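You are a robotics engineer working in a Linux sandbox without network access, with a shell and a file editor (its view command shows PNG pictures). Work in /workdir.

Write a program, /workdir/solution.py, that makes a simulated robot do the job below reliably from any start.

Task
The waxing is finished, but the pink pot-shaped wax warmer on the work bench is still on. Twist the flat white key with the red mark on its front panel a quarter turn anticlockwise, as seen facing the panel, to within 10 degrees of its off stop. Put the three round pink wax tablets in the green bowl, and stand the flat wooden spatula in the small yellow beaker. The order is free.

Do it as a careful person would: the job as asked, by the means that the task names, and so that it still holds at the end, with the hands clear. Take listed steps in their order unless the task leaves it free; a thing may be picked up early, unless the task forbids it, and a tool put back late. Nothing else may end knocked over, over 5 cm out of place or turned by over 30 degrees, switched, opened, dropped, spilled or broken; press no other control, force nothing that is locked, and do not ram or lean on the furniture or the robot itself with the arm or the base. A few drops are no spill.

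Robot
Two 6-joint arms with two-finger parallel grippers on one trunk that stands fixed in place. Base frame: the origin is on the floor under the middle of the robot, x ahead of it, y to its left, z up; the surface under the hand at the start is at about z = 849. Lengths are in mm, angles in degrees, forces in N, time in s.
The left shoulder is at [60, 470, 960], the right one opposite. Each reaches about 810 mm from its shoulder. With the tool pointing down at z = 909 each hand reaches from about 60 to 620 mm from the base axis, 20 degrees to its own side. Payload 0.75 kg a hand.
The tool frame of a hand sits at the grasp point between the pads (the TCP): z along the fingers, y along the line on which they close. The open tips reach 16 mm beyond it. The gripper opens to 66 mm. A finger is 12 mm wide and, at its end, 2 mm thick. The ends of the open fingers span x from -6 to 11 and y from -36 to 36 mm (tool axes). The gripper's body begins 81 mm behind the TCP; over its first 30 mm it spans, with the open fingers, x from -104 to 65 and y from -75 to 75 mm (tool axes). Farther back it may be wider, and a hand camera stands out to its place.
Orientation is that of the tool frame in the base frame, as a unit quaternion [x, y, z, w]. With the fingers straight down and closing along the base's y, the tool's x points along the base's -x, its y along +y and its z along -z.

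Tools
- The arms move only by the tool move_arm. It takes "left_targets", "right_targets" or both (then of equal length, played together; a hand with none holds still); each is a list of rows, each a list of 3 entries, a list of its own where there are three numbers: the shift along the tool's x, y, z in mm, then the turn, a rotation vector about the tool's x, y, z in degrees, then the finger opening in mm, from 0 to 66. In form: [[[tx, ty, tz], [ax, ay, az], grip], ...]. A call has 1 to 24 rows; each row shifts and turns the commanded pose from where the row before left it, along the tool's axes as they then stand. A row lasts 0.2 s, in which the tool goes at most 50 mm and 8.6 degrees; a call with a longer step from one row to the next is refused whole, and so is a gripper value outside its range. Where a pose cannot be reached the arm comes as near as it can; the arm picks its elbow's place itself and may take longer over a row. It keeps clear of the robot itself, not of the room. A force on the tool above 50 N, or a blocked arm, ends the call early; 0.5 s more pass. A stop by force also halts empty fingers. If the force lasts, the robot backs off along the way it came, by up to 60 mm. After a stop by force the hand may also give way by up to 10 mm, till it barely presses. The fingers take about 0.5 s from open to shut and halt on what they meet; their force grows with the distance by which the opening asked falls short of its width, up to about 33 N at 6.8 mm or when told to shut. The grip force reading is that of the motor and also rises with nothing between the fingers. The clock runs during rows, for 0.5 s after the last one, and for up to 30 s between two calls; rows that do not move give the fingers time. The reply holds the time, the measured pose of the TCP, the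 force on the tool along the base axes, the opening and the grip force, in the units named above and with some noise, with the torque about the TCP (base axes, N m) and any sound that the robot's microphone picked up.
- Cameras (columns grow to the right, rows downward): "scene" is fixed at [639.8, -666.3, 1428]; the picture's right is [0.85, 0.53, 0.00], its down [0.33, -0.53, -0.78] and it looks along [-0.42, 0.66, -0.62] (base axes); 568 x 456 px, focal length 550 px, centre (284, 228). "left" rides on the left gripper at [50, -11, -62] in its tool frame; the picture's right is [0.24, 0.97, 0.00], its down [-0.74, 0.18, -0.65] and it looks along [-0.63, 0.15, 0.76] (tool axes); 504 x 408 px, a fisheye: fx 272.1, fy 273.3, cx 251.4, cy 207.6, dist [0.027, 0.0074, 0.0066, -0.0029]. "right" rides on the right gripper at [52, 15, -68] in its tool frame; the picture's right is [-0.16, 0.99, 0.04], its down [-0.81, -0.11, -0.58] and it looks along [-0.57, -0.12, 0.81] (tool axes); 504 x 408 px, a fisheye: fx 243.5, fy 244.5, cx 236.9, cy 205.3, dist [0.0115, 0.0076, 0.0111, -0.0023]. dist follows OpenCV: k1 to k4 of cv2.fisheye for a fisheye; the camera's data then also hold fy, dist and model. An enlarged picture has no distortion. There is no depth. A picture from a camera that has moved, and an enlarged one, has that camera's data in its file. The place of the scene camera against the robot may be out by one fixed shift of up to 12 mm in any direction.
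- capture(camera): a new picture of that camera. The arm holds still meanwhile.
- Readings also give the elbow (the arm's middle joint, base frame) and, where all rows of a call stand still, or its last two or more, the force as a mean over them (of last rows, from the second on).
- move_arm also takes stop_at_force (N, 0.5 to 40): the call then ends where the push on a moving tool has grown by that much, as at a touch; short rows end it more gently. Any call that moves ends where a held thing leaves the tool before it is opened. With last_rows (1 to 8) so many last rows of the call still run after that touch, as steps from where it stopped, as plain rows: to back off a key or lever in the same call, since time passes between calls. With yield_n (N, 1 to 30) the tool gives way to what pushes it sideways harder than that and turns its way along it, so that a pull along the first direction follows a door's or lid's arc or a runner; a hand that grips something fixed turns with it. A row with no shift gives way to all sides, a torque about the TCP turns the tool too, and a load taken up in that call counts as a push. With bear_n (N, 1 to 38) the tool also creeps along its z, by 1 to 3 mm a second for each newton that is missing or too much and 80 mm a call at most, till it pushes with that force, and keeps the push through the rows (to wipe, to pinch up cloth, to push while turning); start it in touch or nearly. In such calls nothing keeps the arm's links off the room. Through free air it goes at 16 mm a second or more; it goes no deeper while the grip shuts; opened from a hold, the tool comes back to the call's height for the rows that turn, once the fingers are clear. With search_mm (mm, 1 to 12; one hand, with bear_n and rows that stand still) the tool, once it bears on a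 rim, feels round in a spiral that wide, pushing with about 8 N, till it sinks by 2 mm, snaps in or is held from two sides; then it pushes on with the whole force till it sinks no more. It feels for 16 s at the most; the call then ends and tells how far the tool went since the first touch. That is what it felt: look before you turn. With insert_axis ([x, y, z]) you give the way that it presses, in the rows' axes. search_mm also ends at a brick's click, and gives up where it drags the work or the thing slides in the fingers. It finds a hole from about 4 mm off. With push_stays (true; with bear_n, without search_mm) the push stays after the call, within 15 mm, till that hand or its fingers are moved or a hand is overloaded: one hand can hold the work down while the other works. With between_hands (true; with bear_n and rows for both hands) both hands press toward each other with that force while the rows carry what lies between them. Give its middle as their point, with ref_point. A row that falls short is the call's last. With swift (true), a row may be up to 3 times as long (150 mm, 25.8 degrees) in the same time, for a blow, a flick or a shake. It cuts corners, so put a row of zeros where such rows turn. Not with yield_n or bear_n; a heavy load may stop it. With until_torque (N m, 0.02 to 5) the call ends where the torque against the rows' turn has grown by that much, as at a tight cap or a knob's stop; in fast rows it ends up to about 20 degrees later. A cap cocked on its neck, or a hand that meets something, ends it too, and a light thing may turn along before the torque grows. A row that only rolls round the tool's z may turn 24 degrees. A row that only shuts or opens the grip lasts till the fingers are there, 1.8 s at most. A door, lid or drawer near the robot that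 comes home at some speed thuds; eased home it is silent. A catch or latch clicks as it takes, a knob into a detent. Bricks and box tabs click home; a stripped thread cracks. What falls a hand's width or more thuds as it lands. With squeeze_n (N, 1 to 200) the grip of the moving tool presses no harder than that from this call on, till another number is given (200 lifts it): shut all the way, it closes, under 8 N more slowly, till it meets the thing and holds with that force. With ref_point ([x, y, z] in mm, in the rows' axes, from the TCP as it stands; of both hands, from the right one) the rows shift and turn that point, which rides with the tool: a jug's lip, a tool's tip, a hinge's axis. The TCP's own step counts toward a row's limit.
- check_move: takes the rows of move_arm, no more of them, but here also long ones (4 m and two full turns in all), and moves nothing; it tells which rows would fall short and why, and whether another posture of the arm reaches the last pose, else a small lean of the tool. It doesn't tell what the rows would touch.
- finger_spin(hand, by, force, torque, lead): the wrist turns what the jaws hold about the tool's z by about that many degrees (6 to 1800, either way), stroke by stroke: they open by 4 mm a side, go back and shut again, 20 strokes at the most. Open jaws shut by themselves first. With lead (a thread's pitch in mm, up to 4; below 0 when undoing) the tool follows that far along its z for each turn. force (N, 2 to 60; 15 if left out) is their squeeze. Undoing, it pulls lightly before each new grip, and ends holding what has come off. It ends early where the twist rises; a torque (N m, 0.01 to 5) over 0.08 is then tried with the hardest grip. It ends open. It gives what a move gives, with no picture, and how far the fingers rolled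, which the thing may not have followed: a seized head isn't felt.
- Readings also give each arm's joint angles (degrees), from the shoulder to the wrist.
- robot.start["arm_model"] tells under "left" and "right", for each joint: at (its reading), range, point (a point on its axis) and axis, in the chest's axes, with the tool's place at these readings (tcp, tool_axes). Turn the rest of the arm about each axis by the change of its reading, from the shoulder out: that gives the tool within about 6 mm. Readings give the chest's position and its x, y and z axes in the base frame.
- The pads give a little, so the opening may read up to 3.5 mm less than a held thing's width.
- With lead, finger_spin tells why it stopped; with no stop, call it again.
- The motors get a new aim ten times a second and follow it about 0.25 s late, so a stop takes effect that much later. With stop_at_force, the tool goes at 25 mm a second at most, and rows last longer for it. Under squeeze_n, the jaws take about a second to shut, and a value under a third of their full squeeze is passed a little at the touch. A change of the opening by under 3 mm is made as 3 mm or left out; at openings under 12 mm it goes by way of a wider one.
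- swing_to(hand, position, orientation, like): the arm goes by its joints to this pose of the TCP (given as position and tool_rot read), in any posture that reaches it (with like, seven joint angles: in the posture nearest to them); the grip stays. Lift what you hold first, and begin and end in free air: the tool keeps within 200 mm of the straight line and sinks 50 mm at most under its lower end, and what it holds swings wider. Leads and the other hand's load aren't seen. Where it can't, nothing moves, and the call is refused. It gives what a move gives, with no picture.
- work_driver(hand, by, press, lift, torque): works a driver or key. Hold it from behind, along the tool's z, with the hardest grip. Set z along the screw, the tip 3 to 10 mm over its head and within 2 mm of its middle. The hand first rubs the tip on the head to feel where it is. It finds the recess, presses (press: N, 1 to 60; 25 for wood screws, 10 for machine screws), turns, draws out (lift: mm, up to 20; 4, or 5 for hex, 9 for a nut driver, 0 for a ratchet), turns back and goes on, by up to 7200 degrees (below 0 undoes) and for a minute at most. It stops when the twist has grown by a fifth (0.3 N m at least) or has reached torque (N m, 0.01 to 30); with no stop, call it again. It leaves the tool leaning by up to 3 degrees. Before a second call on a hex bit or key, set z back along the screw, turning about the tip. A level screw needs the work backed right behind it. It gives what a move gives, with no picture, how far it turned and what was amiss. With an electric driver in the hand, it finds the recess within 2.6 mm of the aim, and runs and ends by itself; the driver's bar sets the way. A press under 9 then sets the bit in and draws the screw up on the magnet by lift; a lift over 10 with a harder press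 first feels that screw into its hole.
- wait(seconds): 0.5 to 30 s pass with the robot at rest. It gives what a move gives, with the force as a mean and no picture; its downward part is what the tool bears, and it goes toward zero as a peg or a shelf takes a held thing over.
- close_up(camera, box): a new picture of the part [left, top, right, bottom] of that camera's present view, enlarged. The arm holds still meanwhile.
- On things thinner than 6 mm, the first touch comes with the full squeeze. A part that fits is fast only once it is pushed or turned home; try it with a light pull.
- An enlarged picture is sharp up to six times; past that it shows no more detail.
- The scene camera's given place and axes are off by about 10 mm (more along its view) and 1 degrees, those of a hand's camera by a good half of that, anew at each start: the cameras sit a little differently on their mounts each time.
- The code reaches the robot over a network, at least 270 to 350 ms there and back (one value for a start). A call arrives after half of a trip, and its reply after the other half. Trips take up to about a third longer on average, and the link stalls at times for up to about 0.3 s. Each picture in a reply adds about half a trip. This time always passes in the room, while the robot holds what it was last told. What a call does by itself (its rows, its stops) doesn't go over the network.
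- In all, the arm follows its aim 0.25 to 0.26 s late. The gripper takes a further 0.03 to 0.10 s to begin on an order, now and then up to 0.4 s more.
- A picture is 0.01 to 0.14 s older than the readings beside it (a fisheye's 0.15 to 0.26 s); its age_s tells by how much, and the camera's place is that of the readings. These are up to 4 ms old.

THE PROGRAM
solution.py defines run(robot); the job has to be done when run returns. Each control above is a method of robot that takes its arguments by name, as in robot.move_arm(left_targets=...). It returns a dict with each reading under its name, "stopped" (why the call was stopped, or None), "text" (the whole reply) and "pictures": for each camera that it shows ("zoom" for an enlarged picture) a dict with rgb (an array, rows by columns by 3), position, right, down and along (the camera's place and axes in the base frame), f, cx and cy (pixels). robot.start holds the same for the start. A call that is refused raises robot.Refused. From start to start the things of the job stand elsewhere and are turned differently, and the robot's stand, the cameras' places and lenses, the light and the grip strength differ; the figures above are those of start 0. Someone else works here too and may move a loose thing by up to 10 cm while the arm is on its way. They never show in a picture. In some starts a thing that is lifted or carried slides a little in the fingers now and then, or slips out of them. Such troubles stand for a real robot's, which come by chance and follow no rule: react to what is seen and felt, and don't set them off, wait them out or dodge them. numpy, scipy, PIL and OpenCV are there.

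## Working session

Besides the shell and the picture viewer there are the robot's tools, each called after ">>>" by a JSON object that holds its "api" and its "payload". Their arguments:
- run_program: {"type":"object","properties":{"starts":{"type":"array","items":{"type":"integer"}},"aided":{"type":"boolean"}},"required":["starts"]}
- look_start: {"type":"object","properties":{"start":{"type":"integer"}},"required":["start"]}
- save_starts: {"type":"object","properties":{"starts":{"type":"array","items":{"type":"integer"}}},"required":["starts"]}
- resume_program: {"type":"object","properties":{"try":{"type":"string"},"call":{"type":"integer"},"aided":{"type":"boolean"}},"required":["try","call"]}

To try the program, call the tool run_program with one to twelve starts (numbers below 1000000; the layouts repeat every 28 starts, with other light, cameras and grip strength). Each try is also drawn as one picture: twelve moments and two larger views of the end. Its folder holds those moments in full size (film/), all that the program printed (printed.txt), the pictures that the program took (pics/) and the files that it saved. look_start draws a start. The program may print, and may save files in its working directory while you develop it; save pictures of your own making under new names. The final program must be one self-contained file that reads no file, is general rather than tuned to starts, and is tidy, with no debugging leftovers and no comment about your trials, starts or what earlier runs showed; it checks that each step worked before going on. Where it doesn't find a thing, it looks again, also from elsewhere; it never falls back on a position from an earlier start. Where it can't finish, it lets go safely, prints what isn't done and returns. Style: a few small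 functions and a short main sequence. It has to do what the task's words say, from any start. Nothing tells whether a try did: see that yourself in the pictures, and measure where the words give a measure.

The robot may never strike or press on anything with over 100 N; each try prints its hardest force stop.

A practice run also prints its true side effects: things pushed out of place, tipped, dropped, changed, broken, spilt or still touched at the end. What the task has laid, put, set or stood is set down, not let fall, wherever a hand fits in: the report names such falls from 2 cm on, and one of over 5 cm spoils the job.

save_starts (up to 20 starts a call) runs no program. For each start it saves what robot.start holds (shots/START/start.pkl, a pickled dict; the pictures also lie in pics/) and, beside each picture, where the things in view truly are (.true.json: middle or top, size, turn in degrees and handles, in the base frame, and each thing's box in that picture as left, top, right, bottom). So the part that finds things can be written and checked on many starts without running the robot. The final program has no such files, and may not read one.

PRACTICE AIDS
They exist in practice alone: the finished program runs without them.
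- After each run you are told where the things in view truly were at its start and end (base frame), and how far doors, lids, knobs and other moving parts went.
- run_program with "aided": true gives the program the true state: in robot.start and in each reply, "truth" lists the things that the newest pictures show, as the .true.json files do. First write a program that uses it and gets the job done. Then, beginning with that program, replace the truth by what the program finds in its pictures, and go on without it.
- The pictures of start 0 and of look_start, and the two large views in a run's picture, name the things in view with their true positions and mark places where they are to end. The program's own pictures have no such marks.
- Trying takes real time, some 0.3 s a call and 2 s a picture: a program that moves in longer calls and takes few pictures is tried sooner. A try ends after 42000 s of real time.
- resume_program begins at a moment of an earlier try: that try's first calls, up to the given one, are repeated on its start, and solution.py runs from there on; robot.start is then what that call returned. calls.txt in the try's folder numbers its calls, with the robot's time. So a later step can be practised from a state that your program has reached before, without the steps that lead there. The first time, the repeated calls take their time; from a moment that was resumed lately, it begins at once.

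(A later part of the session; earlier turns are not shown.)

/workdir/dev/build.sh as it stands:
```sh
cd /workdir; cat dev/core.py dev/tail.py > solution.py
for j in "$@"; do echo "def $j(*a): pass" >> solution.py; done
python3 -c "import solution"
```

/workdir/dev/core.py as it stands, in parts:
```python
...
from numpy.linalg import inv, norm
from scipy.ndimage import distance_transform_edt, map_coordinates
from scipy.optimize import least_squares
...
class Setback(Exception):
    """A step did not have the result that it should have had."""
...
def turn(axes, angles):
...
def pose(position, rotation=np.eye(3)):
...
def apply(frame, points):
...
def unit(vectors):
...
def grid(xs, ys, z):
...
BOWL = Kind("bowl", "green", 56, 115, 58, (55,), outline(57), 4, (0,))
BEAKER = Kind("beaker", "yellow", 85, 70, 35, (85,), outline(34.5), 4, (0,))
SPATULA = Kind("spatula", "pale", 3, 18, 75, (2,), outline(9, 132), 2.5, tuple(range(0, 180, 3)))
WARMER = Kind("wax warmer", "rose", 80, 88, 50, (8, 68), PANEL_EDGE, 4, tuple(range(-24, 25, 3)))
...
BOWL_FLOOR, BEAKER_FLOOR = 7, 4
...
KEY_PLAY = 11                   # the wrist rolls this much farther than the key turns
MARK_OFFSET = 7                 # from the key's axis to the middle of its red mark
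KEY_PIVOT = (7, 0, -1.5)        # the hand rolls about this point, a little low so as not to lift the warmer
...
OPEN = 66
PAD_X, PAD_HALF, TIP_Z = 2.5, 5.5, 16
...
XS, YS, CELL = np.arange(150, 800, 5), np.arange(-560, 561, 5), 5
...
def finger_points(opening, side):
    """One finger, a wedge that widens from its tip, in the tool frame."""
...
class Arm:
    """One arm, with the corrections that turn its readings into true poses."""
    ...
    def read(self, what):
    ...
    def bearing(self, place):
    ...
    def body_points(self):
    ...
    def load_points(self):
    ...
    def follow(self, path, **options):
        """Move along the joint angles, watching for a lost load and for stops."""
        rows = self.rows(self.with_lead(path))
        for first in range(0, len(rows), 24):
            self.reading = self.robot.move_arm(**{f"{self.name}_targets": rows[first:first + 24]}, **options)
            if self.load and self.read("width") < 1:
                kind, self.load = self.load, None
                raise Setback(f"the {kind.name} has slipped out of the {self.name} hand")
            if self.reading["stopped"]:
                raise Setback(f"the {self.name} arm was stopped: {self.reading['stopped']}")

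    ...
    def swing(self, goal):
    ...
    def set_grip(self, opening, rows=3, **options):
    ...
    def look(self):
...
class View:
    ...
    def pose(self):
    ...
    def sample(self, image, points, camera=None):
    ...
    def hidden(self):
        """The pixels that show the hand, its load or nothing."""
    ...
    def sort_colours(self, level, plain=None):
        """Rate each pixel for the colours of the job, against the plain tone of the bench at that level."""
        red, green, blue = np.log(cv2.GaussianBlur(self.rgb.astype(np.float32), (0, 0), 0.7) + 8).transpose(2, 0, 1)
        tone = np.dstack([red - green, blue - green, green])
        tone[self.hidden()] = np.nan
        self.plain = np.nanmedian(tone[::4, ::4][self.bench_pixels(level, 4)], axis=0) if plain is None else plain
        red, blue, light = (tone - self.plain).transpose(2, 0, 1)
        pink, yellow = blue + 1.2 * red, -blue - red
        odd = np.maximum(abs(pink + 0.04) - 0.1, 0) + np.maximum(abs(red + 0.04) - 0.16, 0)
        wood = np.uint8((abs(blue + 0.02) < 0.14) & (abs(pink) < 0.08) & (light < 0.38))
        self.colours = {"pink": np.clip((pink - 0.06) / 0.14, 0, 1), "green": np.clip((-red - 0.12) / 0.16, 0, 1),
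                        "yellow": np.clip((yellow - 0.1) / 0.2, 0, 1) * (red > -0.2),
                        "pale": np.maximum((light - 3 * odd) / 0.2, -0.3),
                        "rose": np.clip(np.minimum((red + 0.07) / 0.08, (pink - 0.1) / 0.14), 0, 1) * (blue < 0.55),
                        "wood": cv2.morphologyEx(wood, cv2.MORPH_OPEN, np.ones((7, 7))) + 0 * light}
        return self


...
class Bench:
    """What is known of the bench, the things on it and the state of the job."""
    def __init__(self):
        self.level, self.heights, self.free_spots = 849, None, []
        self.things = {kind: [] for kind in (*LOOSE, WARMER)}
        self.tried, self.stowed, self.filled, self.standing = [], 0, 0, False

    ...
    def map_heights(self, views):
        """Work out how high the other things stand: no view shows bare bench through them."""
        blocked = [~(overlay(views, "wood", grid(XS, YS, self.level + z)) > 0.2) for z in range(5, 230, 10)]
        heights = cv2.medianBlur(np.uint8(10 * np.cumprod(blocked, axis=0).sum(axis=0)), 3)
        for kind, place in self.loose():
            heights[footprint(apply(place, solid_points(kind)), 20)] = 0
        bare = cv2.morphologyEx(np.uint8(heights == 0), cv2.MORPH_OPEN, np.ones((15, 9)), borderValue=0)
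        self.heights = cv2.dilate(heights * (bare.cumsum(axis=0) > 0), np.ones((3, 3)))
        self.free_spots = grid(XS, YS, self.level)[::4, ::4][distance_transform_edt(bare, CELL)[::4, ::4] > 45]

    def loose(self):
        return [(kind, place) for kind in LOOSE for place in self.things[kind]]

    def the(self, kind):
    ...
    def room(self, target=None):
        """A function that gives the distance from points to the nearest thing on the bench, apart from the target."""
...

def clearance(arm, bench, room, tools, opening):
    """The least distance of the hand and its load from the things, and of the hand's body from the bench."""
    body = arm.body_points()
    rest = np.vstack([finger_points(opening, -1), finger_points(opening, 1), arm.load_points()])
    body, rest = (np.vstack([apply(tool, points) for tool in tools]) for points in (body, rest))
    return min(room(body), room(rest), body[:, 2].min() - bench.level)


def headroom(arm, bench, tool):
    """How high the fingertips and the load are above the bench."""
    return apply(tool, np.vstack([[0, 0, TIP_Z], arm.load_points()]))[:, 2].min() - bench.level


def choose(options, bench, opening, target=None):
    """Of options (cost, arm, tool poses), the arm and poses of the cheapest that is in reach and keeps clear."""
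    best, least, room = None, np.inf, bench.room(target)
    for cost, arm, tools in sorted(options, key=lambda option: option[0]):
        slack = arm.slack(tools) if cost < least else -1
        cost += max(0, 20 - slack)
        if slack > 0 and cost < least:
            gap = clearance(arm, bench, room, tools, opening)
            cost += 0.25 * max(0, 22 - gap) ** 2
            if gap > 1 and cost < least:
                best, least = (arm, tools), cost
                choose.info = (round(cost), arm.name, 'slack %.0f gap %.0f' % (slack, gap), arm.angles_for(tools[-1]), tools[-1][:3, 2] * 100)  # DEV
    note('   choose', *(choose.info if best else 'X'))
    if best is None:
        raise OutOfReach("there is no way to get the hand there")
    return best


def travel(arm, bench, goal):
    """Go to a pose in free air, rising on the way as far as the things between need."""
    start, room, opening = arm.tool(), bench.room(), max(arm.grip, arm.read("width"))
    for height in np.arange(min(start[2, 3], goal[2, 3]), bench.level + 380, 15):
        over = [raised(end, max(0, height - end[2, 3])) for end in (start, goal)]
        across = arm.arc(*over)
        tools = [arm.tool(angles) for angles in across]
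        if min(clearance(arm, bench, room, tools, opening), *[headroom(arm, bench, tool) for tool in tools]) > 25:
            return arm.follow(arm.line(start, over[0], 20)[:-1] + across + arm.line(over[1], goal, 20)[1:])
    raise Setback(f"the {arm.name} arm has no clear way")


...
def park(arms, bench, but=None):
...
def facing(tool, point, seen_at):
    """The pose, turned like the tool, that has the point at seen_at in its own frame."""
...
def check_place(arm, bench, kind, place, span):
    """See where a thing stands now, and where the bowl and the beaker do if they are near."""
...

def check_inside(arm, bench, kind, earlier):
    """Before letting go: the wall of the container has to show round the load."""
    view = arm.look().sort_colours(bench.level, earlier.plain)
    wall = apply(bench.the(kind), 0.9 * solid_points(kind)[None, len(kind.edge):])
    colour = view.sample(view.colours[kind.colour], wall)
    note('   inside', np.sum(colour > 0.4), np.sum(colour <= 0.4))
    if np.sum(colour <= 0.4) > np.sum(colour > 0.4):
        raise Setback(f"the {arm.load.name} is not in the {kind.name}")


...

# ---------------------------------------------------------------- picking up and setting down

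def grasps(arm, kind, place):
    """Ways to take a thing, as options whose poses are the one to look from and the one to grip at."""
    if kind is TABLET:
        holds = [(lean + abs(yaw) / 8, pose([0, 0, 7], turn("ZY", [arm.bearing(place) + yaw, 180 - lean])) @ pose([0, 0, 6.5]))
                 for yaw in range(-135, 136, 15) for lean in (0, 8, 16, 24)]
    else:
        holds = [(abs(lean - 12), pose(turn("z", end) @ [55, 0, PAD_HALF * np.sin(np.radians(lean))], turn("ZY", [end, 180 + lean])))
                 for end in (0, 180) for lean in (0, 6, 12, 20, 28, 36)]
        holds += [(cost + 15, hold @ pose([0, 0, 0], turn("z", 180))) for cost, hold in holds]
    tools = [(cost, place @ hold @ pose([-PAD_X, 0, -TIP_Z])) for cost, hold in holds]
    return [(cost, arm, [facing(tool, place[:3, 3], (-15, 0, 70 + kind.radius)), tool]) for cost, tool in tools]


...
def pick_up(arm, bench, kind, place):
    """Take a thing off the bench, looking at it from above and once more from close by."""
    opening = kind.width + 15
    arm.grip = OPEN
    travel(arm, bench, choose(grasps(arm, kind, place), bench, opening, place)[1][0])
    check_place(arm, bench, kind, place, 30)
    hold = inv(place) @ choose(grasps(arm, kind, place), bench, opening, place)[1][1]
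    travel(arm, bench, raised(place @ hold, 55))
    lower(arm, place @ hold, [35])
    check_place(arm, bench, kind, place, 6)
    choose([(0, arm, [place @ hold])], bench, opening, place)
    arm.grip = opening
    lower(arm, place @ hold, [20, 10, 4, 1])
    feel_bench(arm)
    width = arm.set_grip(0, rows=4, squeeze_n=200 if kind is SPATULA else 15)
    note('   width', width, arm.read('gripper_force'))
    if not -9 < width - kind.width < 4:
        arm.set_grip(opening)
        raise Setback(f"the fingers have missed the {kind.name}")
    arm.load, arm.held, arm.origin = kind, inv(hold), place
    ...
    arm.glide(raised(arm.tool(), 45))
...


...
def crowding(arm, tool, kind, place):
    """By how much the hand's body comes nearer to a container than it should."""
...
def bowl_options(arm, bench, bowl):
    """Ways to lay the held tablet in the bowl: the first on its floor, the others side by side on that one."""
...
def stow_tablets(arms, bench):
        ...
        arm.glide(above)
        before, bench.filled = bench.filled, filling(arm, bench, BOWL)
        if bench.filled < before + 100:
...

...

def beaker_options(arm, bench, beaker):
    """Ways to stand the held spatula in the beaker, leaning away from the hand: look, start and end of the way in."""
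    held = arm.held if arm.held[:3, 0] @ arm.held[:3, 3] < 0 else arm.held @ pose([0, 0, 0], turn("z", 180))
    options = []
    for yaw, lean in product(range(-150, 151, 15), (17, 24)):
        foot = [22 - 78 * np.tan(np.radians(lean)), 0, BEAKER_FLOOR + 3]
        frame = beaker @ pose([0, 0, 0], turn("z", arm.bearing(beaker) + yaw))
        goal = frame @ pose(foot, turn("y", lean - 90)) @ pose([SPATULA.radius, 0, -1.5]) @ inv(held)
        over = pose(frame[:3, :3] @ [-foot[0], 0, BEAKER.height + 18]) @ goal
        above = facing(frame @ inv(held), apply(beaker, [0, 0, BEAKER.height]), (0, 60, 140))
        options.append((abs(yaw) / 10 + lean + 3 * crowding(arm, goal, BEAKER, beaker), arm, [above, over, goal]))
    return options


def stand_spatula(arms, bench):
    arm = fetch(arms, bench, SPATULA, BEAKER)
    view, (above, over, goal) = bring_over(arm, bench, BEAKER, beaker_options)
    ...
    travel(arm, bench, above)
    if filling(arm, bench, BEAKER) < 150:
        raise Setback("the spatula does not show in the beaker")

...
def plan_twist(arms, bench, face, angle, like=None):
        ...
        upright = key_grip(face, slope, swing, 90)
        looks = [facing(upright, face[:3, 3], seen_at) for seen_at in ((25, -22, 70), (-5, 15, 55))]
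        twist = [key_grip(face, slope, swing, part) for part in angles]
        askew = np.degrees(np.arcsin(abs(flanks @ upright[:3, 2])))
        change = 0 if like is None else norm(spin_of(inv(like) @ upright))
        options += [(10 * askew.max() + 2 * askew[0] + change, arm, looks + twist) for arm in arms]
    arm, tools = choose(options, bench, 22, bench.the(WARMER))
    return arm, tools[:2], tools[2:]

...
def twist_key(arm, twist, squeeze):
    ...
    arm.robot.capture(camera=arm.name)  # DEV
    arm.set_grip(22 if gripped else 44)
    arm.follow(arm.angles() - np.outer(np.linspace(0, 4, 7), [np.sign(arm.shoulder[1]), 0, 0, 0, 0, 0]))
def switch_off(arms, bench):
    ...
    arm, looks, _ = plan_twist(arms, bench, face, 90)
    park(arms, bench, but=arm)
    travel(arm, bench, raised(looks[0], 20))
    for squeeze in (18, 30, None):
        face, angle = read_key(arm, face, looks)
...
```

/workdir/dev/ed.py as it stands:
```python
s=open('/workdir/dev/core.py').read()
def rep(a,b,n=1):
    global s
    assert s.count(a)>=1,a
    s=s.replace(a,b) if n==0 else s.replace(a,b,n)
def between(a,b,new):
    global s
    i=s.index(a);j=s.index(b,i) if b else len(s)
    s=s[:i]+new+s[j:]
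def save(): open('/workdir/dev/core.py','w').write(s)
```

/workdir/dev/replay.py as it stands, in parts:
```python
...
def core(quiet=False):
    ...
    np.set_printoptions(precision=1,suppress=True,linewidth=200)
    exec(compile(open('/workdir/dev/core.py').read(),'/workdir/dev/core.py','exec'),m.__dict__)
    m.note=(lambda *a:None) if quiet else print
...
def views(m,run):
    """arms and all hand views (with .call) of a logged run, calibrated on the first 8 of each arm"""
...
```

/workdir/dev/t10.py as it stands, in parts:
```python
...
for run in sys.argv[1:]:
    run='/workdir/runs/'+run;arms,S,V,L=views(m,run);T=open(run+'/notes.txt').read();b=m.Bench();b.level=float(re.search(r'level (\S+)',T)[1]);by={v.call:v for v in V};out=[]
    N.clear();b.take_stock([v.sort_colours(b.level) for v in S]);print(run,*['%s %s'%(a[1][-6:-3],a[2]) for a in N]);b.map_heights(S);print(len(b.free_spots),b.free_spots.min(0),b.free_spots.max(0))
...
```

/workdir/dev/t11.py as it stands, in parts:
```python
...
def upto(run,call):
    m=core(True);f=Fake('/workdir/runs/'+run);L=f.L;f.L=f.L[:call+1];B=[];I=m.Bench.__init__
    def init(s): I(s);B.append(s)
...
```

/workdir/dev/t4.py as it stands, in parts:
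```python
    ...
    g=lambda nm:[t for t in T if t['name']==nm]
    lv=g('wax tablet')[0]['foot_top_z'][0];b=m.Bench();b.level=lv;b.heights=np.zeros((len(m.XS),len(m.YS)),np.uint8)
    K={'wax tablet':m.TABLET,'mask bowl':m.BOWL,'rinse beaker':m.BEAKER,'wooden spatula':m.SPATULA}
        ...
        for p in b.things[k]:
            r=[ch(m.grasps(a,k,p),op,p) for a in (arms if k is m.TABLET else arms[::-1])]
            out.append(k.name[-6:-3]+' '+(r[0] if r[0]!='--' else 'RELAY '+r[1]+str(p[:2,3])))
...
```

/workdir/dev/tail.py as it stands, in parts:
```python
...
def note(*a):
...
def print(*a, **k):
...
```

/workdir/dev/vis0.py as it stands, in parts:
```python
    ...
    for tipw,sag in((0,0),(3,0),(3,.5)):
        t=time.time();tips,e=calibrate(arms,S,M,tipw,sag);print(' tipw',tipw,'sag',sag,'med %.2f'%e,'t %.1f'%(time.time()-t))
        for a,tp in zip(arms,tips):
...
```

View /workdir/view/k.png

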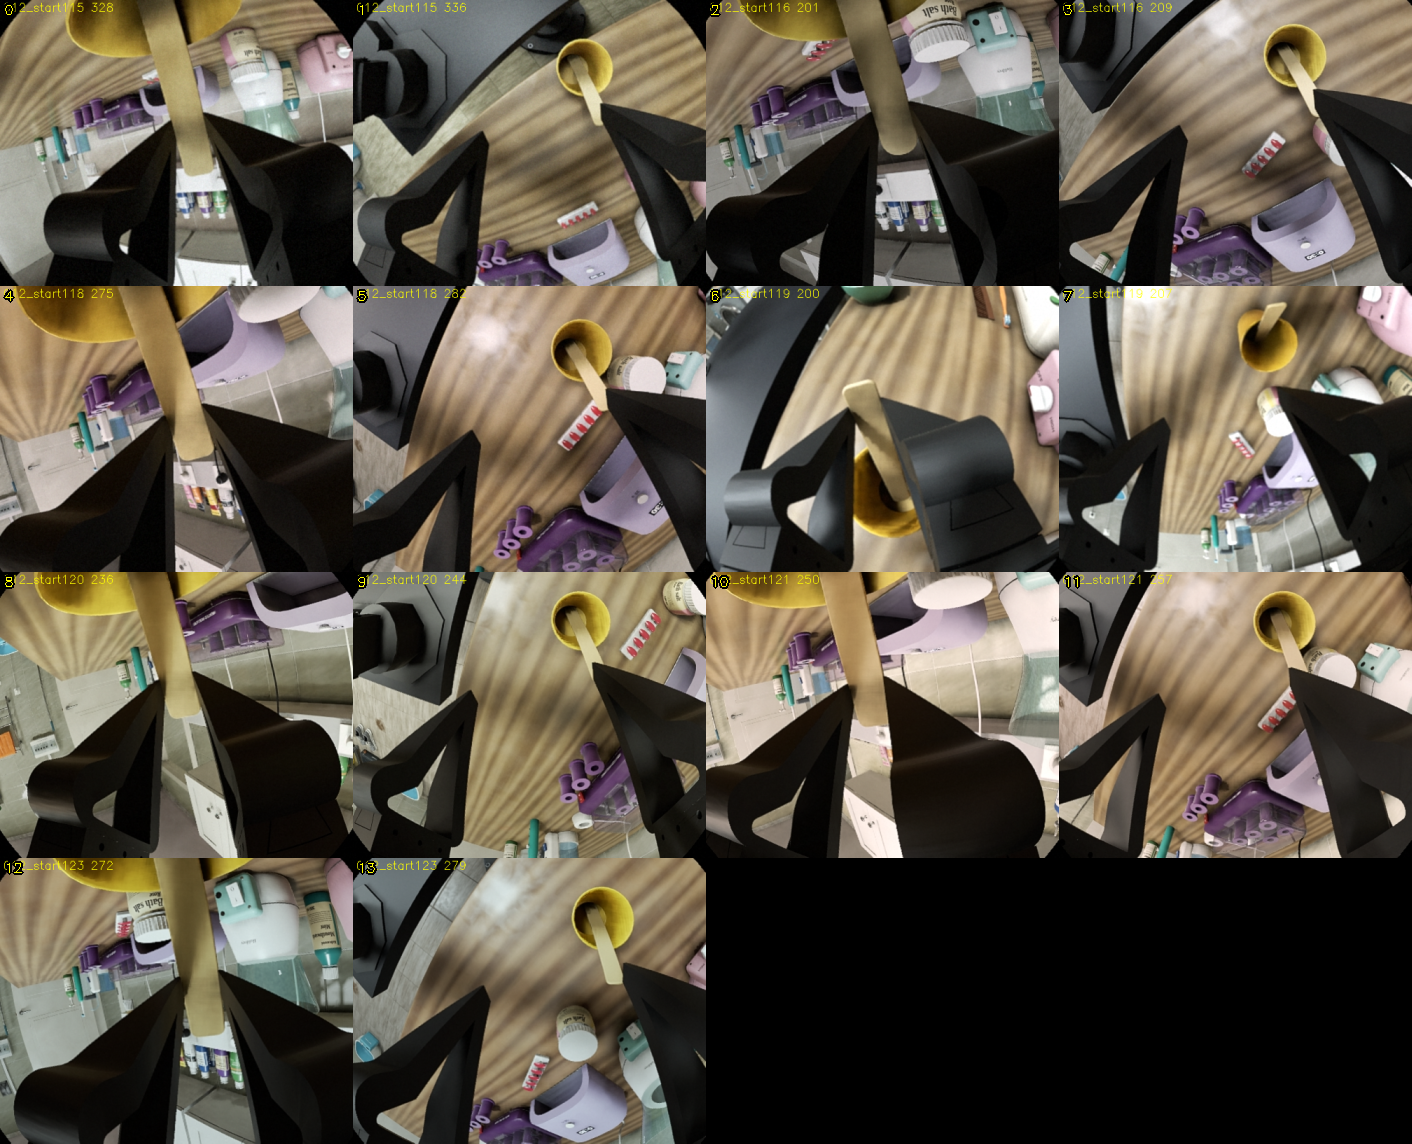

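```bash
cd /workdir; cat > dev/t13.py <<'E'
import sys,re;sys.path.insert(0,'/workdir/dev')
from replay import *
import numpy as np,cv2
m=core(True)
for r in sys.argv[1:]:
    run='/workdir/runs/'+r;N=open(run+'/notes.txt').read();lv=float(re.search(r'level ([\d.]+)',N)[1])
    arms,S,V,L=views(m,run);N=N[N.index('stand_spatula'):]
    for c,sc,x,y in re.findall(r'\[(\d+)\] +find beaker ([\d.]+) \[ *([-\d.]+) +([-\d.]+)',N):
        v=[v for v in V if v.call==int(c)]
        if float(sc)<0.76 or not v: continue
        v=v[0].sort_colours(lv);span=np.arange(-35,36.);cells=m.grid(span,span,85);P=cells+[float(x),float(y),lv]
        red,green,blue=np.log(cv2.GaussianBlur(v.rgb.astype(np.float32),(0,0),0.7)+8).transpose(2,0,1)
        tone=np.dstack([red-green,blue-green,green]);tone[v.hidden()]=np.nan
        red,blue,light=(tone-v.plain).transpose(2,0,1);ins=np.linalg.norm(cells[...,:2],axis=-1)<29
        b=v.sample(blue+light,P)[ins];yl=v.sample(-blue-red,P)[ins];bl=v.sample(blue,P)[ins]
        print(r,c,sc,'B>',[int((b>t).sum()) for t in(-0.6,-0.4,-0.2,0,0.2)],'med %.2f'%np.nanmedian(b),'yellow<',[int((yl<t).sum()) for t in(0.2,0.3,0.4,0.5)],'med %.2f'%np.nanmedian(yl),'nan',np.isnan(b).sum())
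E
python3 dev/t13.py 012_start115 012_start116 012_start118 012_start119 > /tmp/a.txt & python3 dev/t13.py 012_start120 012_start121 012_start123 > /tmp/b.txt; wait; cat /tmp/a.txt /tmp/b.txt
```

```text
012_start115 316 1.00 B> [1325, 961, 528, 7, 0] med -0.59 yellow< [340, 787, 885, 1113] med 0.53 nan 0
012_start115 336 0.87 B> [1451, 1254, 873, 379, 282] med -0.45 yellow< [913, 1211, 1288, 1449] med 0.42 nan 0
012_start116 174 0.84 B> [1501, 1195, 868, 318, 22] med -0.48 yellow< [0, 0, 5, 223] med 0.63 nan 0
012_start116 189 1.00 B> [1067, 751, 302, 0, 0] med -0.75 yellow< [20, 350, 687, 811] med 0.62 nan 0
012_start116 209 0.93 B> [1151, 940, 648, 432, 294] med -0.62 yellow< [646, 760, 973, 1042] med 0.59 nan 267
012_start118 263 1.00 B> [356, 78, 0, 0, 0] med -1.20 yellow< [48, 68, 312, 587] med 0.69 nan 0
012_start118 282 0.88 B> [912, 625, 424, 294, 211] med -0.83 yellow< [615, 688, 810, 909] med 0.65 nan 286
012_start119 188 0.83 B> [130, 30, 0, 0, 0] med -2.39 yellow< [23, 85, 235, 344] med 0.81 nan 484
012_start119 207 0.87 B> [251, 78, 5, 0, 0] med -1.59 yellow< [126, 187, 247, 279] med 0.82 nan 261
012_start120 223 1.00 B> [637, 128, 0, 0, 0] med -0.98 yellow< [1, 3, 32, 483] med 0.76 nan 0
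012_start120 244 0.91 B> [1098, 732, 437, 274, 193] med -0.69 yellow< [639, 717, 858, 1010] med 0.68 nan 214
012_start121 238 1.00 B> [467, 247, 61, 0, 0] med -1.17 yellow< [9, 31, 313, 581] med 0.65 nan 0
012_start121 257 0.89 B> [986, 704, 347, 233, 152] med -0.76 yellow< [634, 689, 835, 959] med 0.58 nan 326
012_start123 260 1.00 B> [310, 83, 0, 0, 0] med -1.46 yellow< [4, 14, 28, 38] med 1.01 nan 0
012_start123 279 0.91 B> [795, 524, 305, 233, 141] med -0.94 yellow< [291, 620, 669, 713] med 0.92 nan 203
```

```bash
cd /workdir; python3 - <<'E'
s=open('dev/t13.py').read()
i=s.index("        b=v.sample(blue+light")
s=s[:i]+'''        rim=np.array(m.BEAKER.edge)[:,0]*0.85+[float(x),float(y),lv+85]
        ring=v.sample(-blue-red,rim[None])[0];rb=v.sample(-blue,rim[None])[0]
        f=lambda r:'med %.2f low %s'%(np.nanmedian(r),(np.sort(r)[:4]/np.nanmedian(r)*100).round())
        print(r,c,sc,f(ring),'|',f(rb),'nan',np.isnan(ring).sum())
'''
open('dev/t13.py','w').write(s)
E
python3 dev/t13.py 012_start115 012_start116 012_start118 012_start119 > /tmp/a.txt & python3 dev/t13.py 012_start120 012_start121 012_start123 > /tmp/b.txt; wait; cat /tmp/a.txt /tmp/b.txt
```

```text
012_start115 316 1.00 med 0.55 low [51. 56. 69. 69.] | med 0.56 low [59. 62. 62. 63.] nan 0
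012_start115 336 0.87 med 0.50 low [-4. -3. -3. 23.] | med 0.54 low [-20. -20. -19.  16.] nan 0
012_start116 174 0.84 med 0.62 low [61. 65. 66. 70.] | med 0.64 low [49. 54. 54. 59.] nan 0
012_start116 189 1.00 med 0.61 low [56. 65. 78. 81.] | med 0.63 low [64. 70. 72. 72.] nan 0
012_start116 209 0.93 med 0.62 low [ 2.  3.  4. 29.] | med 0.65 low [-8. -8. -8. 49.] nan 2
012_start118 263 1.00 med 0.65 low [60. 74. 77. 77.] | med 0.79 low [60. 63. 63. 64.] nan 0
012_start118 282 0.88 med 0.63 low [-22.   2.   2.   3.] | med 0.65 low [-9. -9. -8. 17.] nan 4
012_start119 188 0.83 med 0.76 low [30. 35. 39. 44.] | med 0.86 low [59. 66. 69. 70.] nan 0
012_start119 207 0.87 med 0.73 low [12. 14. 16. 17.] | med 0.85 low [12. 14. 18. 19.] nan 4
012_start120 223 1.00 med 0.74 low [76. 76. 77. 78.] | med 0.83 low [65. 66. 67. 68.] nan 0
012_start120 244 0.91 med 0.65 low [ 0.  1.  1. 57.] | med 0.69 low [-9. -8. -8. 76.] nan 1
012_start121 238 1.00 med 0.64 low [56. 57. 60. 67.] | med 0.72 low [44. 44. 47. 53.] nan 0
012_start121 257 0.89 med 0.58 low [-6. -6. -2.  7.] | med 0.61 low [-15. -14. -11.  -2.] nan 2
012_start123 260 1.00 med 0.88 low [60. 78. 79. 80.] | med 1.07 low [58. 59. 60. 61.] nan 0
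012_start123 279 0.91 med 0.85 low [11. 12. 12. 18.] | med 0.82 low [-0.  0.  2.  9.] nan 3
```

```bash
cd /workdir/dev; cp core.py core_v3.py; cat > e6.py <<'E'
from ed import *
# lost load
rep('''            if self.load and self.read("width") < 1:
''','''            if self.load and (self.read("width") < 1 or "left the tool" in str(self.reading["stopped"])):
''')
# clearance: things and bench apart, opening per pose
between('def clearance(','def headroom(','''def clearance(arm, bench, room, tools, openings):
    """The least distance of the hand and its load from the things, and that of the hand's body from the bench."""
    body, load = arm.body_points(), arm.load_points()
    bodies = np.vstack([apply(tool, body) for tool in tools])
    rest = np.vstack([apply(tool, np.vstack([finger_points(opening, -1), finger_points(opening, 1), load]))
                      for tool, opening in zip(tools, np.broadcast_to(openings, len(tools)))])
    return np.array([min(room(bodies), room(rest)), bodies[:, 2].min() - bench.level])


''')
rep('def choose(options, bench, opening, target=None):','def choose(options, bench, openings, target=None):')
rep('''            gap = clearance(arm, bench, room, tools, opening)
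            cost += 0.25 * max(0, 22 - gap) ** 2
            if gap > 1 and cost < least:''','''            gaps = clearance(arm, bench, room, tools, openings)
            cost += 0.25 * np.sum(np.maximum(0, 22 - gaps) ** 2)
            if gaps.min() > 1 and cost < least:''')
rep("'slack %.0f gap %.0f' % (slack, gap)","'slack %.0f gap %.0f/%.0f' % (slack, *gaps)")
rep('if min(clearance(arm, bench, room, tools, opening), *[','if min(*clearance(arm, bench, room, tools, opening), *[')
# key
rep('''arm, looks + twist) for arm in arms]
    arm, tools = choose(options, bench, 22, bench.the(WARMER))
    return arm, tools[:2], tools[2:]''','''arm, [*looks, ready, *twist]) for arm in arms]
    arm, tools = choose(options, bench, [OPEN] * 2 + [KEY_CLEAR] * 6, bench.the(WARMER))
    return arm, tools[:2], tools[3:]''')
rep('''        askew = np.degrees(''','''        ready = twist[0] @ pose([0, 0, -35])
        askew = np.degrees(''')
rep("arm.set_grip(22 if gripped else 44)","arm.set_grip(KEY_CLEAR if gripped else 44)")
rep('''MARK_OFFSET = 7 ''','''KEY_CLEAR = 32                  # the opening at which the fingers leave the key
MARK_OFFSET = 7 ''')
# front edge
rep("from scipy.ndimage import distance_transform_edt, map_coordinates","from scipy.ndimage import distance_transform_edt, map_coordinates, median_filter")
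rep("self.level, self.heights, self.free_spots = 849, None, []","self.level, self.front, self.heights, self.free_spots = 849, None, None, []")
rep("        self.heights = cv2.dilate(","        self.front = XS[median_filter(bare.argmax(axis=0), 41)]\n        self.heights = cv2.dilate(")
rep("def grasps(arm, kind, place):","def grasps(arm, bench, kind, place):")
rep("grasps(arm, kind,","grasps(arm, bench, kind,",0)
rep('''    return [(cost, arm, [facing(tool, place[:3, 3], (-15, 0, 70 + kind.radius)), tool]) for cost, tool in tools]
''','''    tips = [(PAD_X, side * (kind.width / 2 + 12), TIP_Z) for side in (-1, 1)]
    return [(cost + 3 * bench.overhang(apply(tool, tips)), arm, [facing(tool, place[:3, 3], (-15, 0, 70 + kind.radius)), tool])
            for cost, tool in tools]
''')
rep('''    def loose(self):''','''    def overhang(self, points):
        """How far points reach toward the robot past a line just inside the bench's front edge."""
        return max(0, *(np.interp(points[:, 1], YS, self.front) + 8 - points[:, 0]))

    def loose(self):''')
# beaker look
between('def beaker_options(','def stand_spatula(','''def beaker_options(arm, bench, beaker):
    """Ways to stand the held spatula in the beaker, leaning away from the hand: look, start and end of the way in."""
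    held = arm.held if arm.held[:3, 0] @ arm.held[:3, 3] < 0 else arm.held @ pose([0, 0, 0], turn("z", 180))
    mouth, options = apply(beaker, [0, 0, BEAKER.height]), []
    for yaw, lean, tilt in product(range(-150, 151, 15), (17, 24), (0, 15, 30, 45)):
        foot = [22 - 78 * np.tan(np.radians(lean)), 0, BEAKER_FLOOR + 3]
        frame = beaker @ pose([0, 0, 0], turn("z", arm.bearing(beaker) + yaw))
        goal = frame @ pose(foot, turn("y", lean - 90)) @ pose([SPATULA.radius, 0, -1.5]) @ inv(held)
        over = pose(frame[:3, :3] @ [-foot[0], 0, BEAKER.height + 18]) @ goal
        above = facing(frame @ pose([0, 0, 0], turn("y", -tilt)) @ inv(held), mouth, (0, 60, 140))
        slant = np.degrees(np.arccos(unit((above @ arm.camera)[:3, 3] - mouth)[2]))
        options.append((abs(yaw) / 10 + lean + slant + 3 * crowding(arm, goal, BEAKER, beaker), arm, [above, over, goal]))
    return options


''')
rep('''    if filling(arm, bench, BEAKER) < 150:
''','''    wall = wall_colour(check_place(arm, bench, BEAKER, bench.the(BEAKER), 110), bench, BEAKER, "amber")
    note('   wall', np.sort(wall)[:4] / np.nanmedian(wall) * 100)
    if np.sum(wall < 0.3 * np.nanmedian(wall)) < 2:
''')
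between('def check_inside(','# ---------------------------------------------------------------- picking','''def wall_colour(view, bench, kind, colour):
    """The ratings for a colour round the inner wall of a container, just inside its rim."""
    ring = 0.87 * np.array(kind.edge)[None, :, 0] + [0, 0, kind.height - 4]
    return view.sample(view.colours[colour], apply(bench.the(kind), ring))[0]


def check_inside(arm, bench, kind, earlier):
    """Before letting go: the wall of the container has to show round the load."""
    wall = wall_colour(arm.look().sort_colours(bench.level, earlier.plain), bench, kind, kind.colour)
    note('   inside', np.sum(wall > 0.4), np.sum(wall <= 0.4))
    if np.sum(wall <= 0.4) > np.sum(wall > 0.4):
        raise Setback(f"the {arm.load.name} is not in the {kind.name}")


def filling(arm, bench):
    """Look into the bowl: the area of its mouth that is not green, in square mm."""
    view = check_place(arm, bench, BOWL, bench.the(BOWL), 110)
    span = np.arange(-BOWL.radius, BOWL.radius + 1.0)
    cells = grid(span, span, BOWL.height)
    green = view.sample(view.colours[BOWL.colour], apply(bench.the(BOWL), cells))
    note('   filling', np.sum((green < 0.4) & (norm(cells[..., :2], axis=-1) < BOWL.radius - 6)))
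    return np.sum((green < 0.4) & (norm(cells[..., :2], axis=-1) < BOWL.radius - 6))


''')
rep("filling(arm, bench, BOWL)","filling(arm, bench)")
rep('''* (red > -0.2),
''','''* (red > -0.2), "amber": -blue,
''')
save()
E
python3 e6.py && bash build.sh && cd .. && sed -i 's/m.grasps(a,k,p)/m.grasps(a,b,k,p)/; s/b=m.Bench();b.level=lv;/b=m.Bench();b.front=0*m.YS;b.level=lv;/' dev/t4.py && time python3 dev/t4.py
```

```text
0 key[550. -26.] yaw 2 r326 s20g91/9 slope 29 swing 0[ 54.  59.  55. -72.  47.  97.][ 54.  59.  55. -72.  47.  -3.]
1 key[607.  57.] yaw 5 l411 s0g80/34 slope 39 swing 4[-48.  72.  24.  48.  62. -73.][ -48.   72.   24.   48.   62. -170.]
2 key[610.  60.] yaw 5 r395 s1g37/9 slope 27 swing 16[ 50.  78.  17. -48.  35.  57.][ 50.  78.  17. -48.  35. -36.]
3 key[580. -29.] yaw -5 r328 s11g63/10 slope 29 swing 0[ 53.  68.  37. -65.  56.  89.][ 53.  68.  37. -65.  56. -10.]
4 none
5 key[601. -71.] yaw 5 r318 s22g48/10 slope 29 swing -0[ 47.  57.  58. -75.  37.  94.][ 47.  57.  58. -75.  37.  -5.]
6 key[521.  37.] yaw 1 r344 s10g68/11 slope 31 swing 0[ 60.  69.  33. -61.  58.  84.][ 60.  69.  33. -61.  58. -15.]
7 key[563. -19.] yaw -4 r360 s4g14/10 slope 27 swing -8[ 56.  74.  28. -66.  66.  91.][ 56.  74.  28. -66.  66. -12.]
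8 key[566.  -5.] yaw -3 r325 s9g93/11 slope 29 swing -0[ 55.  70.  35. -64.  56.  88.][ 55.  70.  35. -64.  56. -11.]
9 key[532.  41.] yaw 2 r351 s7g35/10 slope 31 swing -0[ 59.  72.  28. -59.  57.  82.][ 59.  72.  28. -59.  57. -18.]
10 key[645. 100.] yaw -6 l363 s0g83/22 slope 35 swing 0[-40.  60.  50.  55.  33. -71.][ -40.   60.   50.   55.   33. -170.]
11 key[571. -16.] yaw 4 r414 s1g11/6 slope 25 swing -16[ 56.  76.  23. -67.  66.  90.][ 56.  76.  23. -67.  66. -17.]
12 key[591.  -7.] yaw 6 r325 s13g33/10 slope 29 swing 0[ 51.  66.  41. -65.  43.  84.][ 51.  66.  41. -65.  43. -16.]
13 none
14 key[548.  50.] yaw 2 r324 s1g76/9 slope 27 swing 0[ 59.  78.  17. -61.  58.  79.][ 59.  78.  17. -61.  58. -21.]
15 key[516. -31.] yaw 1 r315 s24g88/11 slope 29 swing -0[ 57.  55.  63. -74.  49. 102.][ 57.  55.  63. -74.  49.   3.]
16 key[590.  11.] yaw 6 r347 s8g81/11 slope 31 swing 0[ 52.  71.  30. -58.  47.  75.][ 52.  71.  30. -58.  47. -24.]
17 none
18 key[574. -43.] yaw -6 r342 s14g56/11 slope 31 swing -0[ 53.  65.  44. -65.  54.  92.][ 53.  65.  44. -65.  54.  -8.]
19 key[551. -22.] yaw 0 r321 s18g93/10 slope 29 swing 0[ 55.  61.  50. -69.  51.  94.][ 55.  61.  50. -69.  51.  -6.]
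20 key[585.  10.] yaw -3 r377 s3g88/12 slope 33 swing 4[ 53.  76.  21. -54.  56.  74.][ 53.  76.  21. -54.  56. -23.]
21 key[596.  43.] yaw 5 r362 s3g86/11 slope 29 swing 8[ 52.  76.  21. -54.  43.  67.][ 52.  76.  21. -54.  43. -29.]
22 key[545.   3.] yaw -1 r319 s12g91/12 slope 29 swing 0[ 57.  67.  41. -67.  54.  92.][ 57.  67.  41. -67.  54.  -8.]
23 none
24 none
25 key[557. -62.] yaw -2 r326 s23g61/9 slope 29 swing -0[ 53.  56.  59. -72.  49.  99.][ 53.  56.  59. -72.  49.  -0.]
26 key[608. -66.] yaw -6 r311 s13g70/9 slope 27 swing 0[ 49.  66.  44. -71.  51.  94.][ 49.  66.  44. -71.  51.  -5.]
27 key[599.  51.] yaw -4 l400 s2g39/30 slope 39 swing -0[-47.  62.  43.  49.  45. -70.][ -47.   62.   43.   49.   45. -168.]
real	0m5.617s
user	0m5.318s
sys	0m0.489s
```

```bash
cd /workdir/dev; cat > e7.py <<'E'
from ed import *
rep("((25, -22, 70), (-5, 15, 55))","((25, -28, 70), (-5, 4, 55))")
rep("[OPEN] * 2 + [KEY_CLEAR] * 6","[KEY_WIDE] * 2 + [KEY_CLEAR] * 6")
rep('''KEY_CLEAR = 32                  # the opening at which the fingers leave the key
''','''KEY_WIDE, KEY_CLEAR = 48, 32    # the fingers' openings to look at the key and to leave it
''')
rep('''        arm.grip = OPEN
        arm.swing(tool)
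''','''        arm.grip = KEY_WIDE
        arm.swing(tool)
''')
rep("KEY_CLEAR if gripped else 44","KEY_CLEAR if gripped else KEY_WIDE")
rep('''    park(arms, bench, but=arm)
''','''    park(arms, bench, but=arm)
    arm.grip = KEY_WIDE
''')
save()
E
python3 e7.py && bash build.sh && cd .. && python3 dev/t4.py | grep -v none | cut -c1-70
cat > dev/t14.py <<'E'
import sys;sys.path.insert(0,'dev')
from replay import *
import numpy as np,time
m=core(True)
class R: start=pickle.load(open('shots/0/start.pkl','rb'))
arms=[m.Arm(R,x) for x in('left','right')]
b=m.Bench();b.front=0*m.YS;b.heights=np.zeros((len(m.XS),len(m.YS)),np.uint8)
a=arms[1];G=m.grasps(a,b,m.SPATULA,m.pose([400,-200,849]))
for gi in (2,5,14,17):
    print('grasp',gi);a.load=m.SPATULA;a.held=np.linalg.inv(G[gi][2][1])@m.pose([400,-200,849])
    for y in(-460,-350,-170,-20):
        o=[]
        for x in (230,280,400,540,630):
            p=m.pose([x,y,849]);b.things[m.BEAKER]=[p]
            try: m.choose(m.beaker_options(a,b,p),b,28,p);o.append('%4d'%m.choose.info[0])
            except m.OutOfReach: o.append('  --')
        print(y,*o)
a=arms[0];G=m.grasps(a,b,m.TABLET,m.pose([400,100,849]))
for gi in (36,39):
  for b.stowed in(0,1,2):
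    print('tablet',gi,b.stowed);a.load=m.TABLET;a.held=np.linalg.inv(G[gi][2][1])@m.pose([400,100,849])
    for y in(460,350,170,60):
        o=[]
        for x in (230,280,400,520,600):
            p=m.pose([x,y,849]);b.things[m.BOWL]=[p]
            try: m.choose(m.bowl_options(a,b,p),b,49,p);o.append('%4d'%m.choose.info[0])
            except m.OutOfReach: o.append('  --')
        print(y,*o,end=' |')
    print()
E
time python3 dev/t14.py
```

```text
0 key[550. -26.] yaw 2 r326 s20g91/9 slope 29 swing 0[ 54.  59.  55. -
1 key[607.  57.] yaw 5 l411 s0g81/34 slope 39 swing 4[-48.  72.  24.  
2 key[610.  60.] yaw 5 r395 s1g37/9 slope 27 swing 16[ 50.  78.  17. -
3 key[580. -29.] yaw -5 r328 s11g66/10 slope 29 swing 0[ 53.  68.  37.
5 key[601. -71.] yaw 5 r318 s22g48/10 slope 29 swing -0[ 47.  57.  58.
6 key[521.  37.] yaw 1 r345 s9g68/11 slope 31 swing 0[ 60.  69.  33. -
7 key[563. -19.] yaw -4 r314 s12g17/10 slope 27 swing 0[ 55.  67.  42.
8 key[566.  -5.] yaw -3 r325 s9g93/11 slope 29 swing -0[ 55.  70.  35.
9 key[532.  41.] yaw 2 r352 s8g32/7 slope 29 swing 0[ 60.  71.  30. -6
10 key[645. 100.] yaw -6 l363 s0g89/22 slope 35 swing 0[-40.  60.  50.
11 key[571. -16.] yaw 4 r360 s11g14/9 slope 27 swing -8[ 55.  68.  39.
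12 key[591.  -7.] yaw 6 r325 s13g44/10 slope 29 swing 0[ 51.  66.  41.
14 key[548.  50.] yaw 2 r333 s6g71/9 slope 27 swing 4[ 58.  73.  28. -
15 key[516. -31.] yaw 1 r315 s24g88/11 slope 29 swing -0[ 57.  55.  63
16 key[590.  11.] yaw 6 r347 s8g81/11 slope 31 swing 0[ 52.  71.  30. 
18 key[574. -43.] yaw -6 r342 s14g60/11 slope 31 swing -0[ 53.  65.  4
19 key[551. -22.] yaw 0 r321 s18g93/10 slope 29 swing 0[ 55.  61.  50.
20 key[585.  10.] yaw -3 r378 s3g89/9 slope 31 swing 4[ 54.  75.  23. 
21 key[596.  43.] yaw 5 r362 s3g87/11 slope 29 swing 8[ 52.  76.  21. 
22 key[545.   3.] yaw -1 r319 s12g91/12 slope 29 swing 0[ 57.  67.  41
25 key[557. -62.] yaw -2 r326 s23g61/9 slope 29 swing -0[ 53.  56.  59
26 key[608. -66.] yaw -6 r311 s13g77/9 slope 27 swing 0[ 49.  66.  44.
27 key[599.  51.] yaw -4 l400 s2g39/30 slope 39 swing -0[-47.  62.  43
grasp 2
-460   43   35   36   41   54
-350   37   35   37   41   54
-170   36   37   39   54   68
-20   41   41   54   72   --
grasp 5
-460   36   32   33   41   51
-350   33   32   34   42   59
-170   33   35   39   49   --
-20   41   43   47   --   --
grasp 14
-460   44   36   33   33   34
-350   37   36   33   33   34
-170   33   33   33   34   42
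-20   33   33   34   43   --
grasp 17
-460   36   33   33   33   42
-350   33   33   33   33   47
-170   33   33   33   39   --
-20   33   35   38   --   --
tablet 36 0
460    7    2    1    1   20 |350    1    1    0    1   -- |170    1    1    1   --   -- |60    1    1   13   --   -- |
tablet 36 1
460    7    0    0    0   19 |350    1    0    0    0   -- |170    0    0    0   --   -- |60    0    0   12   --   -- |
tablet 36 2
460    0    0    0    0   19 |350    0    0    0    0   -- |170    0    0    0   --   -- |60    0    0   12   --   -- |
tablet 39 0
460   28   24   24   24   43 |350   24   24   24   23   -- |170   24   24   24   --   -- |60   24   24   36   --   -- |
tablet 39 1
460   30   24   24   24   43 |350   24   24   24   24   -- |170   24   24   24   --   -- |60   24   24   36   --   -- |
tablet 39 2
460   21   16   16   16   35 |350   16   16   16   16   -- |170   16   16   16   --   -- |60   16   16   28   --   -- |
real	0m48.835s
user	0m46.307s
sys	0m2.703s
```

```bash
cd /workdir/dev; cat > e8.py <<'E'
from ed import *
between("    for yaw, lean in product(range(-120, 121, 15), (-8, 0, 8, 16, 24)):","def stow_tablets(",'''    for yaw, lean in product(range(-120, 121, 15), range(-8, 33, 8)):
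        heading, tilt = arm.bearing(bowl) + yaw, abs(lean - level_lean)
        spot = apply(bowl, turn("z", heading) @ [offset, 0, height + 2 + tilt / 3])
        goal = pose(spot, turn("ZY", [heading, 180 - lean])) @ pose(-middle)
        toward_rim = max(0, abs(offset - 0.6 * lean) - 20)
        cost = abs(yaw) / 4 + tilt + 3 * toward_rim + 4 * crowding(arm, goal, BOWL, bowl)
        for slant in (0, 10, 20):
            hand = pose(spot, turn("ZY", [heading, 180 - slant]))
            beside, above = (facing(hand, apply(bowl, [0, 0, BOWL.height]), seen_at) for seen_at in ((0, 60, 45), (0, 0, 115)))
            options.append((cost + slant, arm, [beside, above, goal]))
    return options


''')
save()
E
python3 e8.py && bash build.sh && cd .. && sed -i 's/for gi in (2,5,14,17):/for gi in ():/' dev/t14.py && python3 dev/t14.py && python3 dev/t4.py 1 | grep -v none | sed 's/key.*//'
```

```text
tablet 36 0
460    7    2    1    1   11 |350    1    1    0    1   11 |170    1    1    1   12   74 |60    1    1   11   73   -- |
tablet 36 1
460    7    0    0    0   10 |350    1    0    0    0   10 |170    0    0    0   10   48 |60    0    0   10   47   -- |
tablet 36 2
460    0    0    0    0   11 |350    0    0    0    0   18 |170    0    0    0   16   59 |60    0    0   10   57   -- |
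tablet 39 0
460   28   24   24   24   34 |350   24   24   24   23   34 |170   24   24   24   34   76 |60   24   24   34   76   -- |
tablet 39 1
460   30   24   24   24   34 |350   24   24   24   24   34 |170   24   24   24   34   57 |60   24   24   34   56   -- |
tablet 39 2
460   21   16   16   16   26 |350   16   16   16   16   26 |170   16   16   16   26   61 |60   16   16   26   60   -- |
0 tab l1 s19g32/65 | tab l0 s22g40/65 | tab l34 s17g32/45 | pat r15 s13g24/57 | 
1 tab l8 s17g36/65 | tab l8 s26g25/65 | tab l24 s20g32/36 | pat r12 s8g106/74 | 
2 tab l10 s18g21/65 | tab l0 s47g42/65 | tab l8 s20g36/65 | pat r26 s21g24/19 | 
3 tab l24 s20g26/46 | tab l0 s39g101/65 | tab l16 s12g22/56 | pat r3 s17g53/73 | 
5 tab l22 s22g15/69 | tab l27 s18g55/60 | tab RELAY r35 s20g60/37[531. -45.] | pat r12 s20g37/68 | 
6 tab l0 s43g33/69 | tab l0 s23g37/69 | tab l0 s22g47/69 | pat r5 s15g35/74 | 
7 tab l13 s22g28/70 | tab l0 s24g52/70 | tab l15 s13g32/61 | pat r15 s22g117/55 | 
8 tab l0 s31g21/65 | tab l0 s36g102/65 | tab l29 s16g78/45 | pat r0 s31g93/74 | 
9 tab l3 s17g65/70 | tab l0 s41g35/70 | tab l0 s41g33/70 | pat r1 s19g117/72 | 
10 tab l2 s31g26/71 | tab l10 s42g17/71 | tab l33 s12g27/60 | pat r0 s20g73/73 | 
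11 tab l28 s20g24/37 | tab l1 s19g52/70 | tab l10 s23g17/70 | pat r0 s31g24/71 | 
12 tab l13 s15g64/56 | tab l0 s43g40/64 | tab l42 s19g120/36 | pat r15 s27g82/57 | 
14 tab l0 s42g52/69 | tab l0 s43g38/69 | tab l0 s26g54/69 | pat r0 s25g57/74 | 
15 tab l0 s40g39/71 | tab l21 s15g65/61 | tab l2 s18g28/71 | pat r0 s26g36/73 | 
16 tab l2 s38g22/68 | tab l0 s32g36/68 | tab l1 s19g47/68 | pat r6 s24g57/74 | 
18 tab l1 s19g32/69 | tab l2 s36g25/69 | tab l21 s15g53/60 | pat r0 s27g108/74 | 
19 tab l0 s40g23/65 | tab l2 s45g22/65 | tab l22 s14g96/46 | pat r0 s30g91/72 | 
20 tab l6 s18g24/65 | tab l6 s42g19/65 | tab l5 s19g57/65 | pat r0 s30g31/74 | 
21 tab l17 s19g45/47 | tab l0 s44g29/68 | tab l0 s37g42/68 | pat r0 s41g40/74 | 
22 tab l12 s16g89/58 | tab l2 s20g28/67 | tab l53 s5g16/37 | pat r1 s26g20/74 | 
25 tab l9 s12g23/69 | tab l37 s20g60/39 | tab l31 s18g61/50 | pat r0 s37g34/74 | 
26 tab l19 s16g38/60 | tab RELAY r17 s14g22/68[463. -76.] | tab RELAY r25 s14g34/59[ 529. -101.] | pat r0 s20g48/74 | 
27 tab l21 s17g21/57 | tab l0 s44g64/66 | tab l23 s14g24/57 | pat r4 s16g47/73 | 
```

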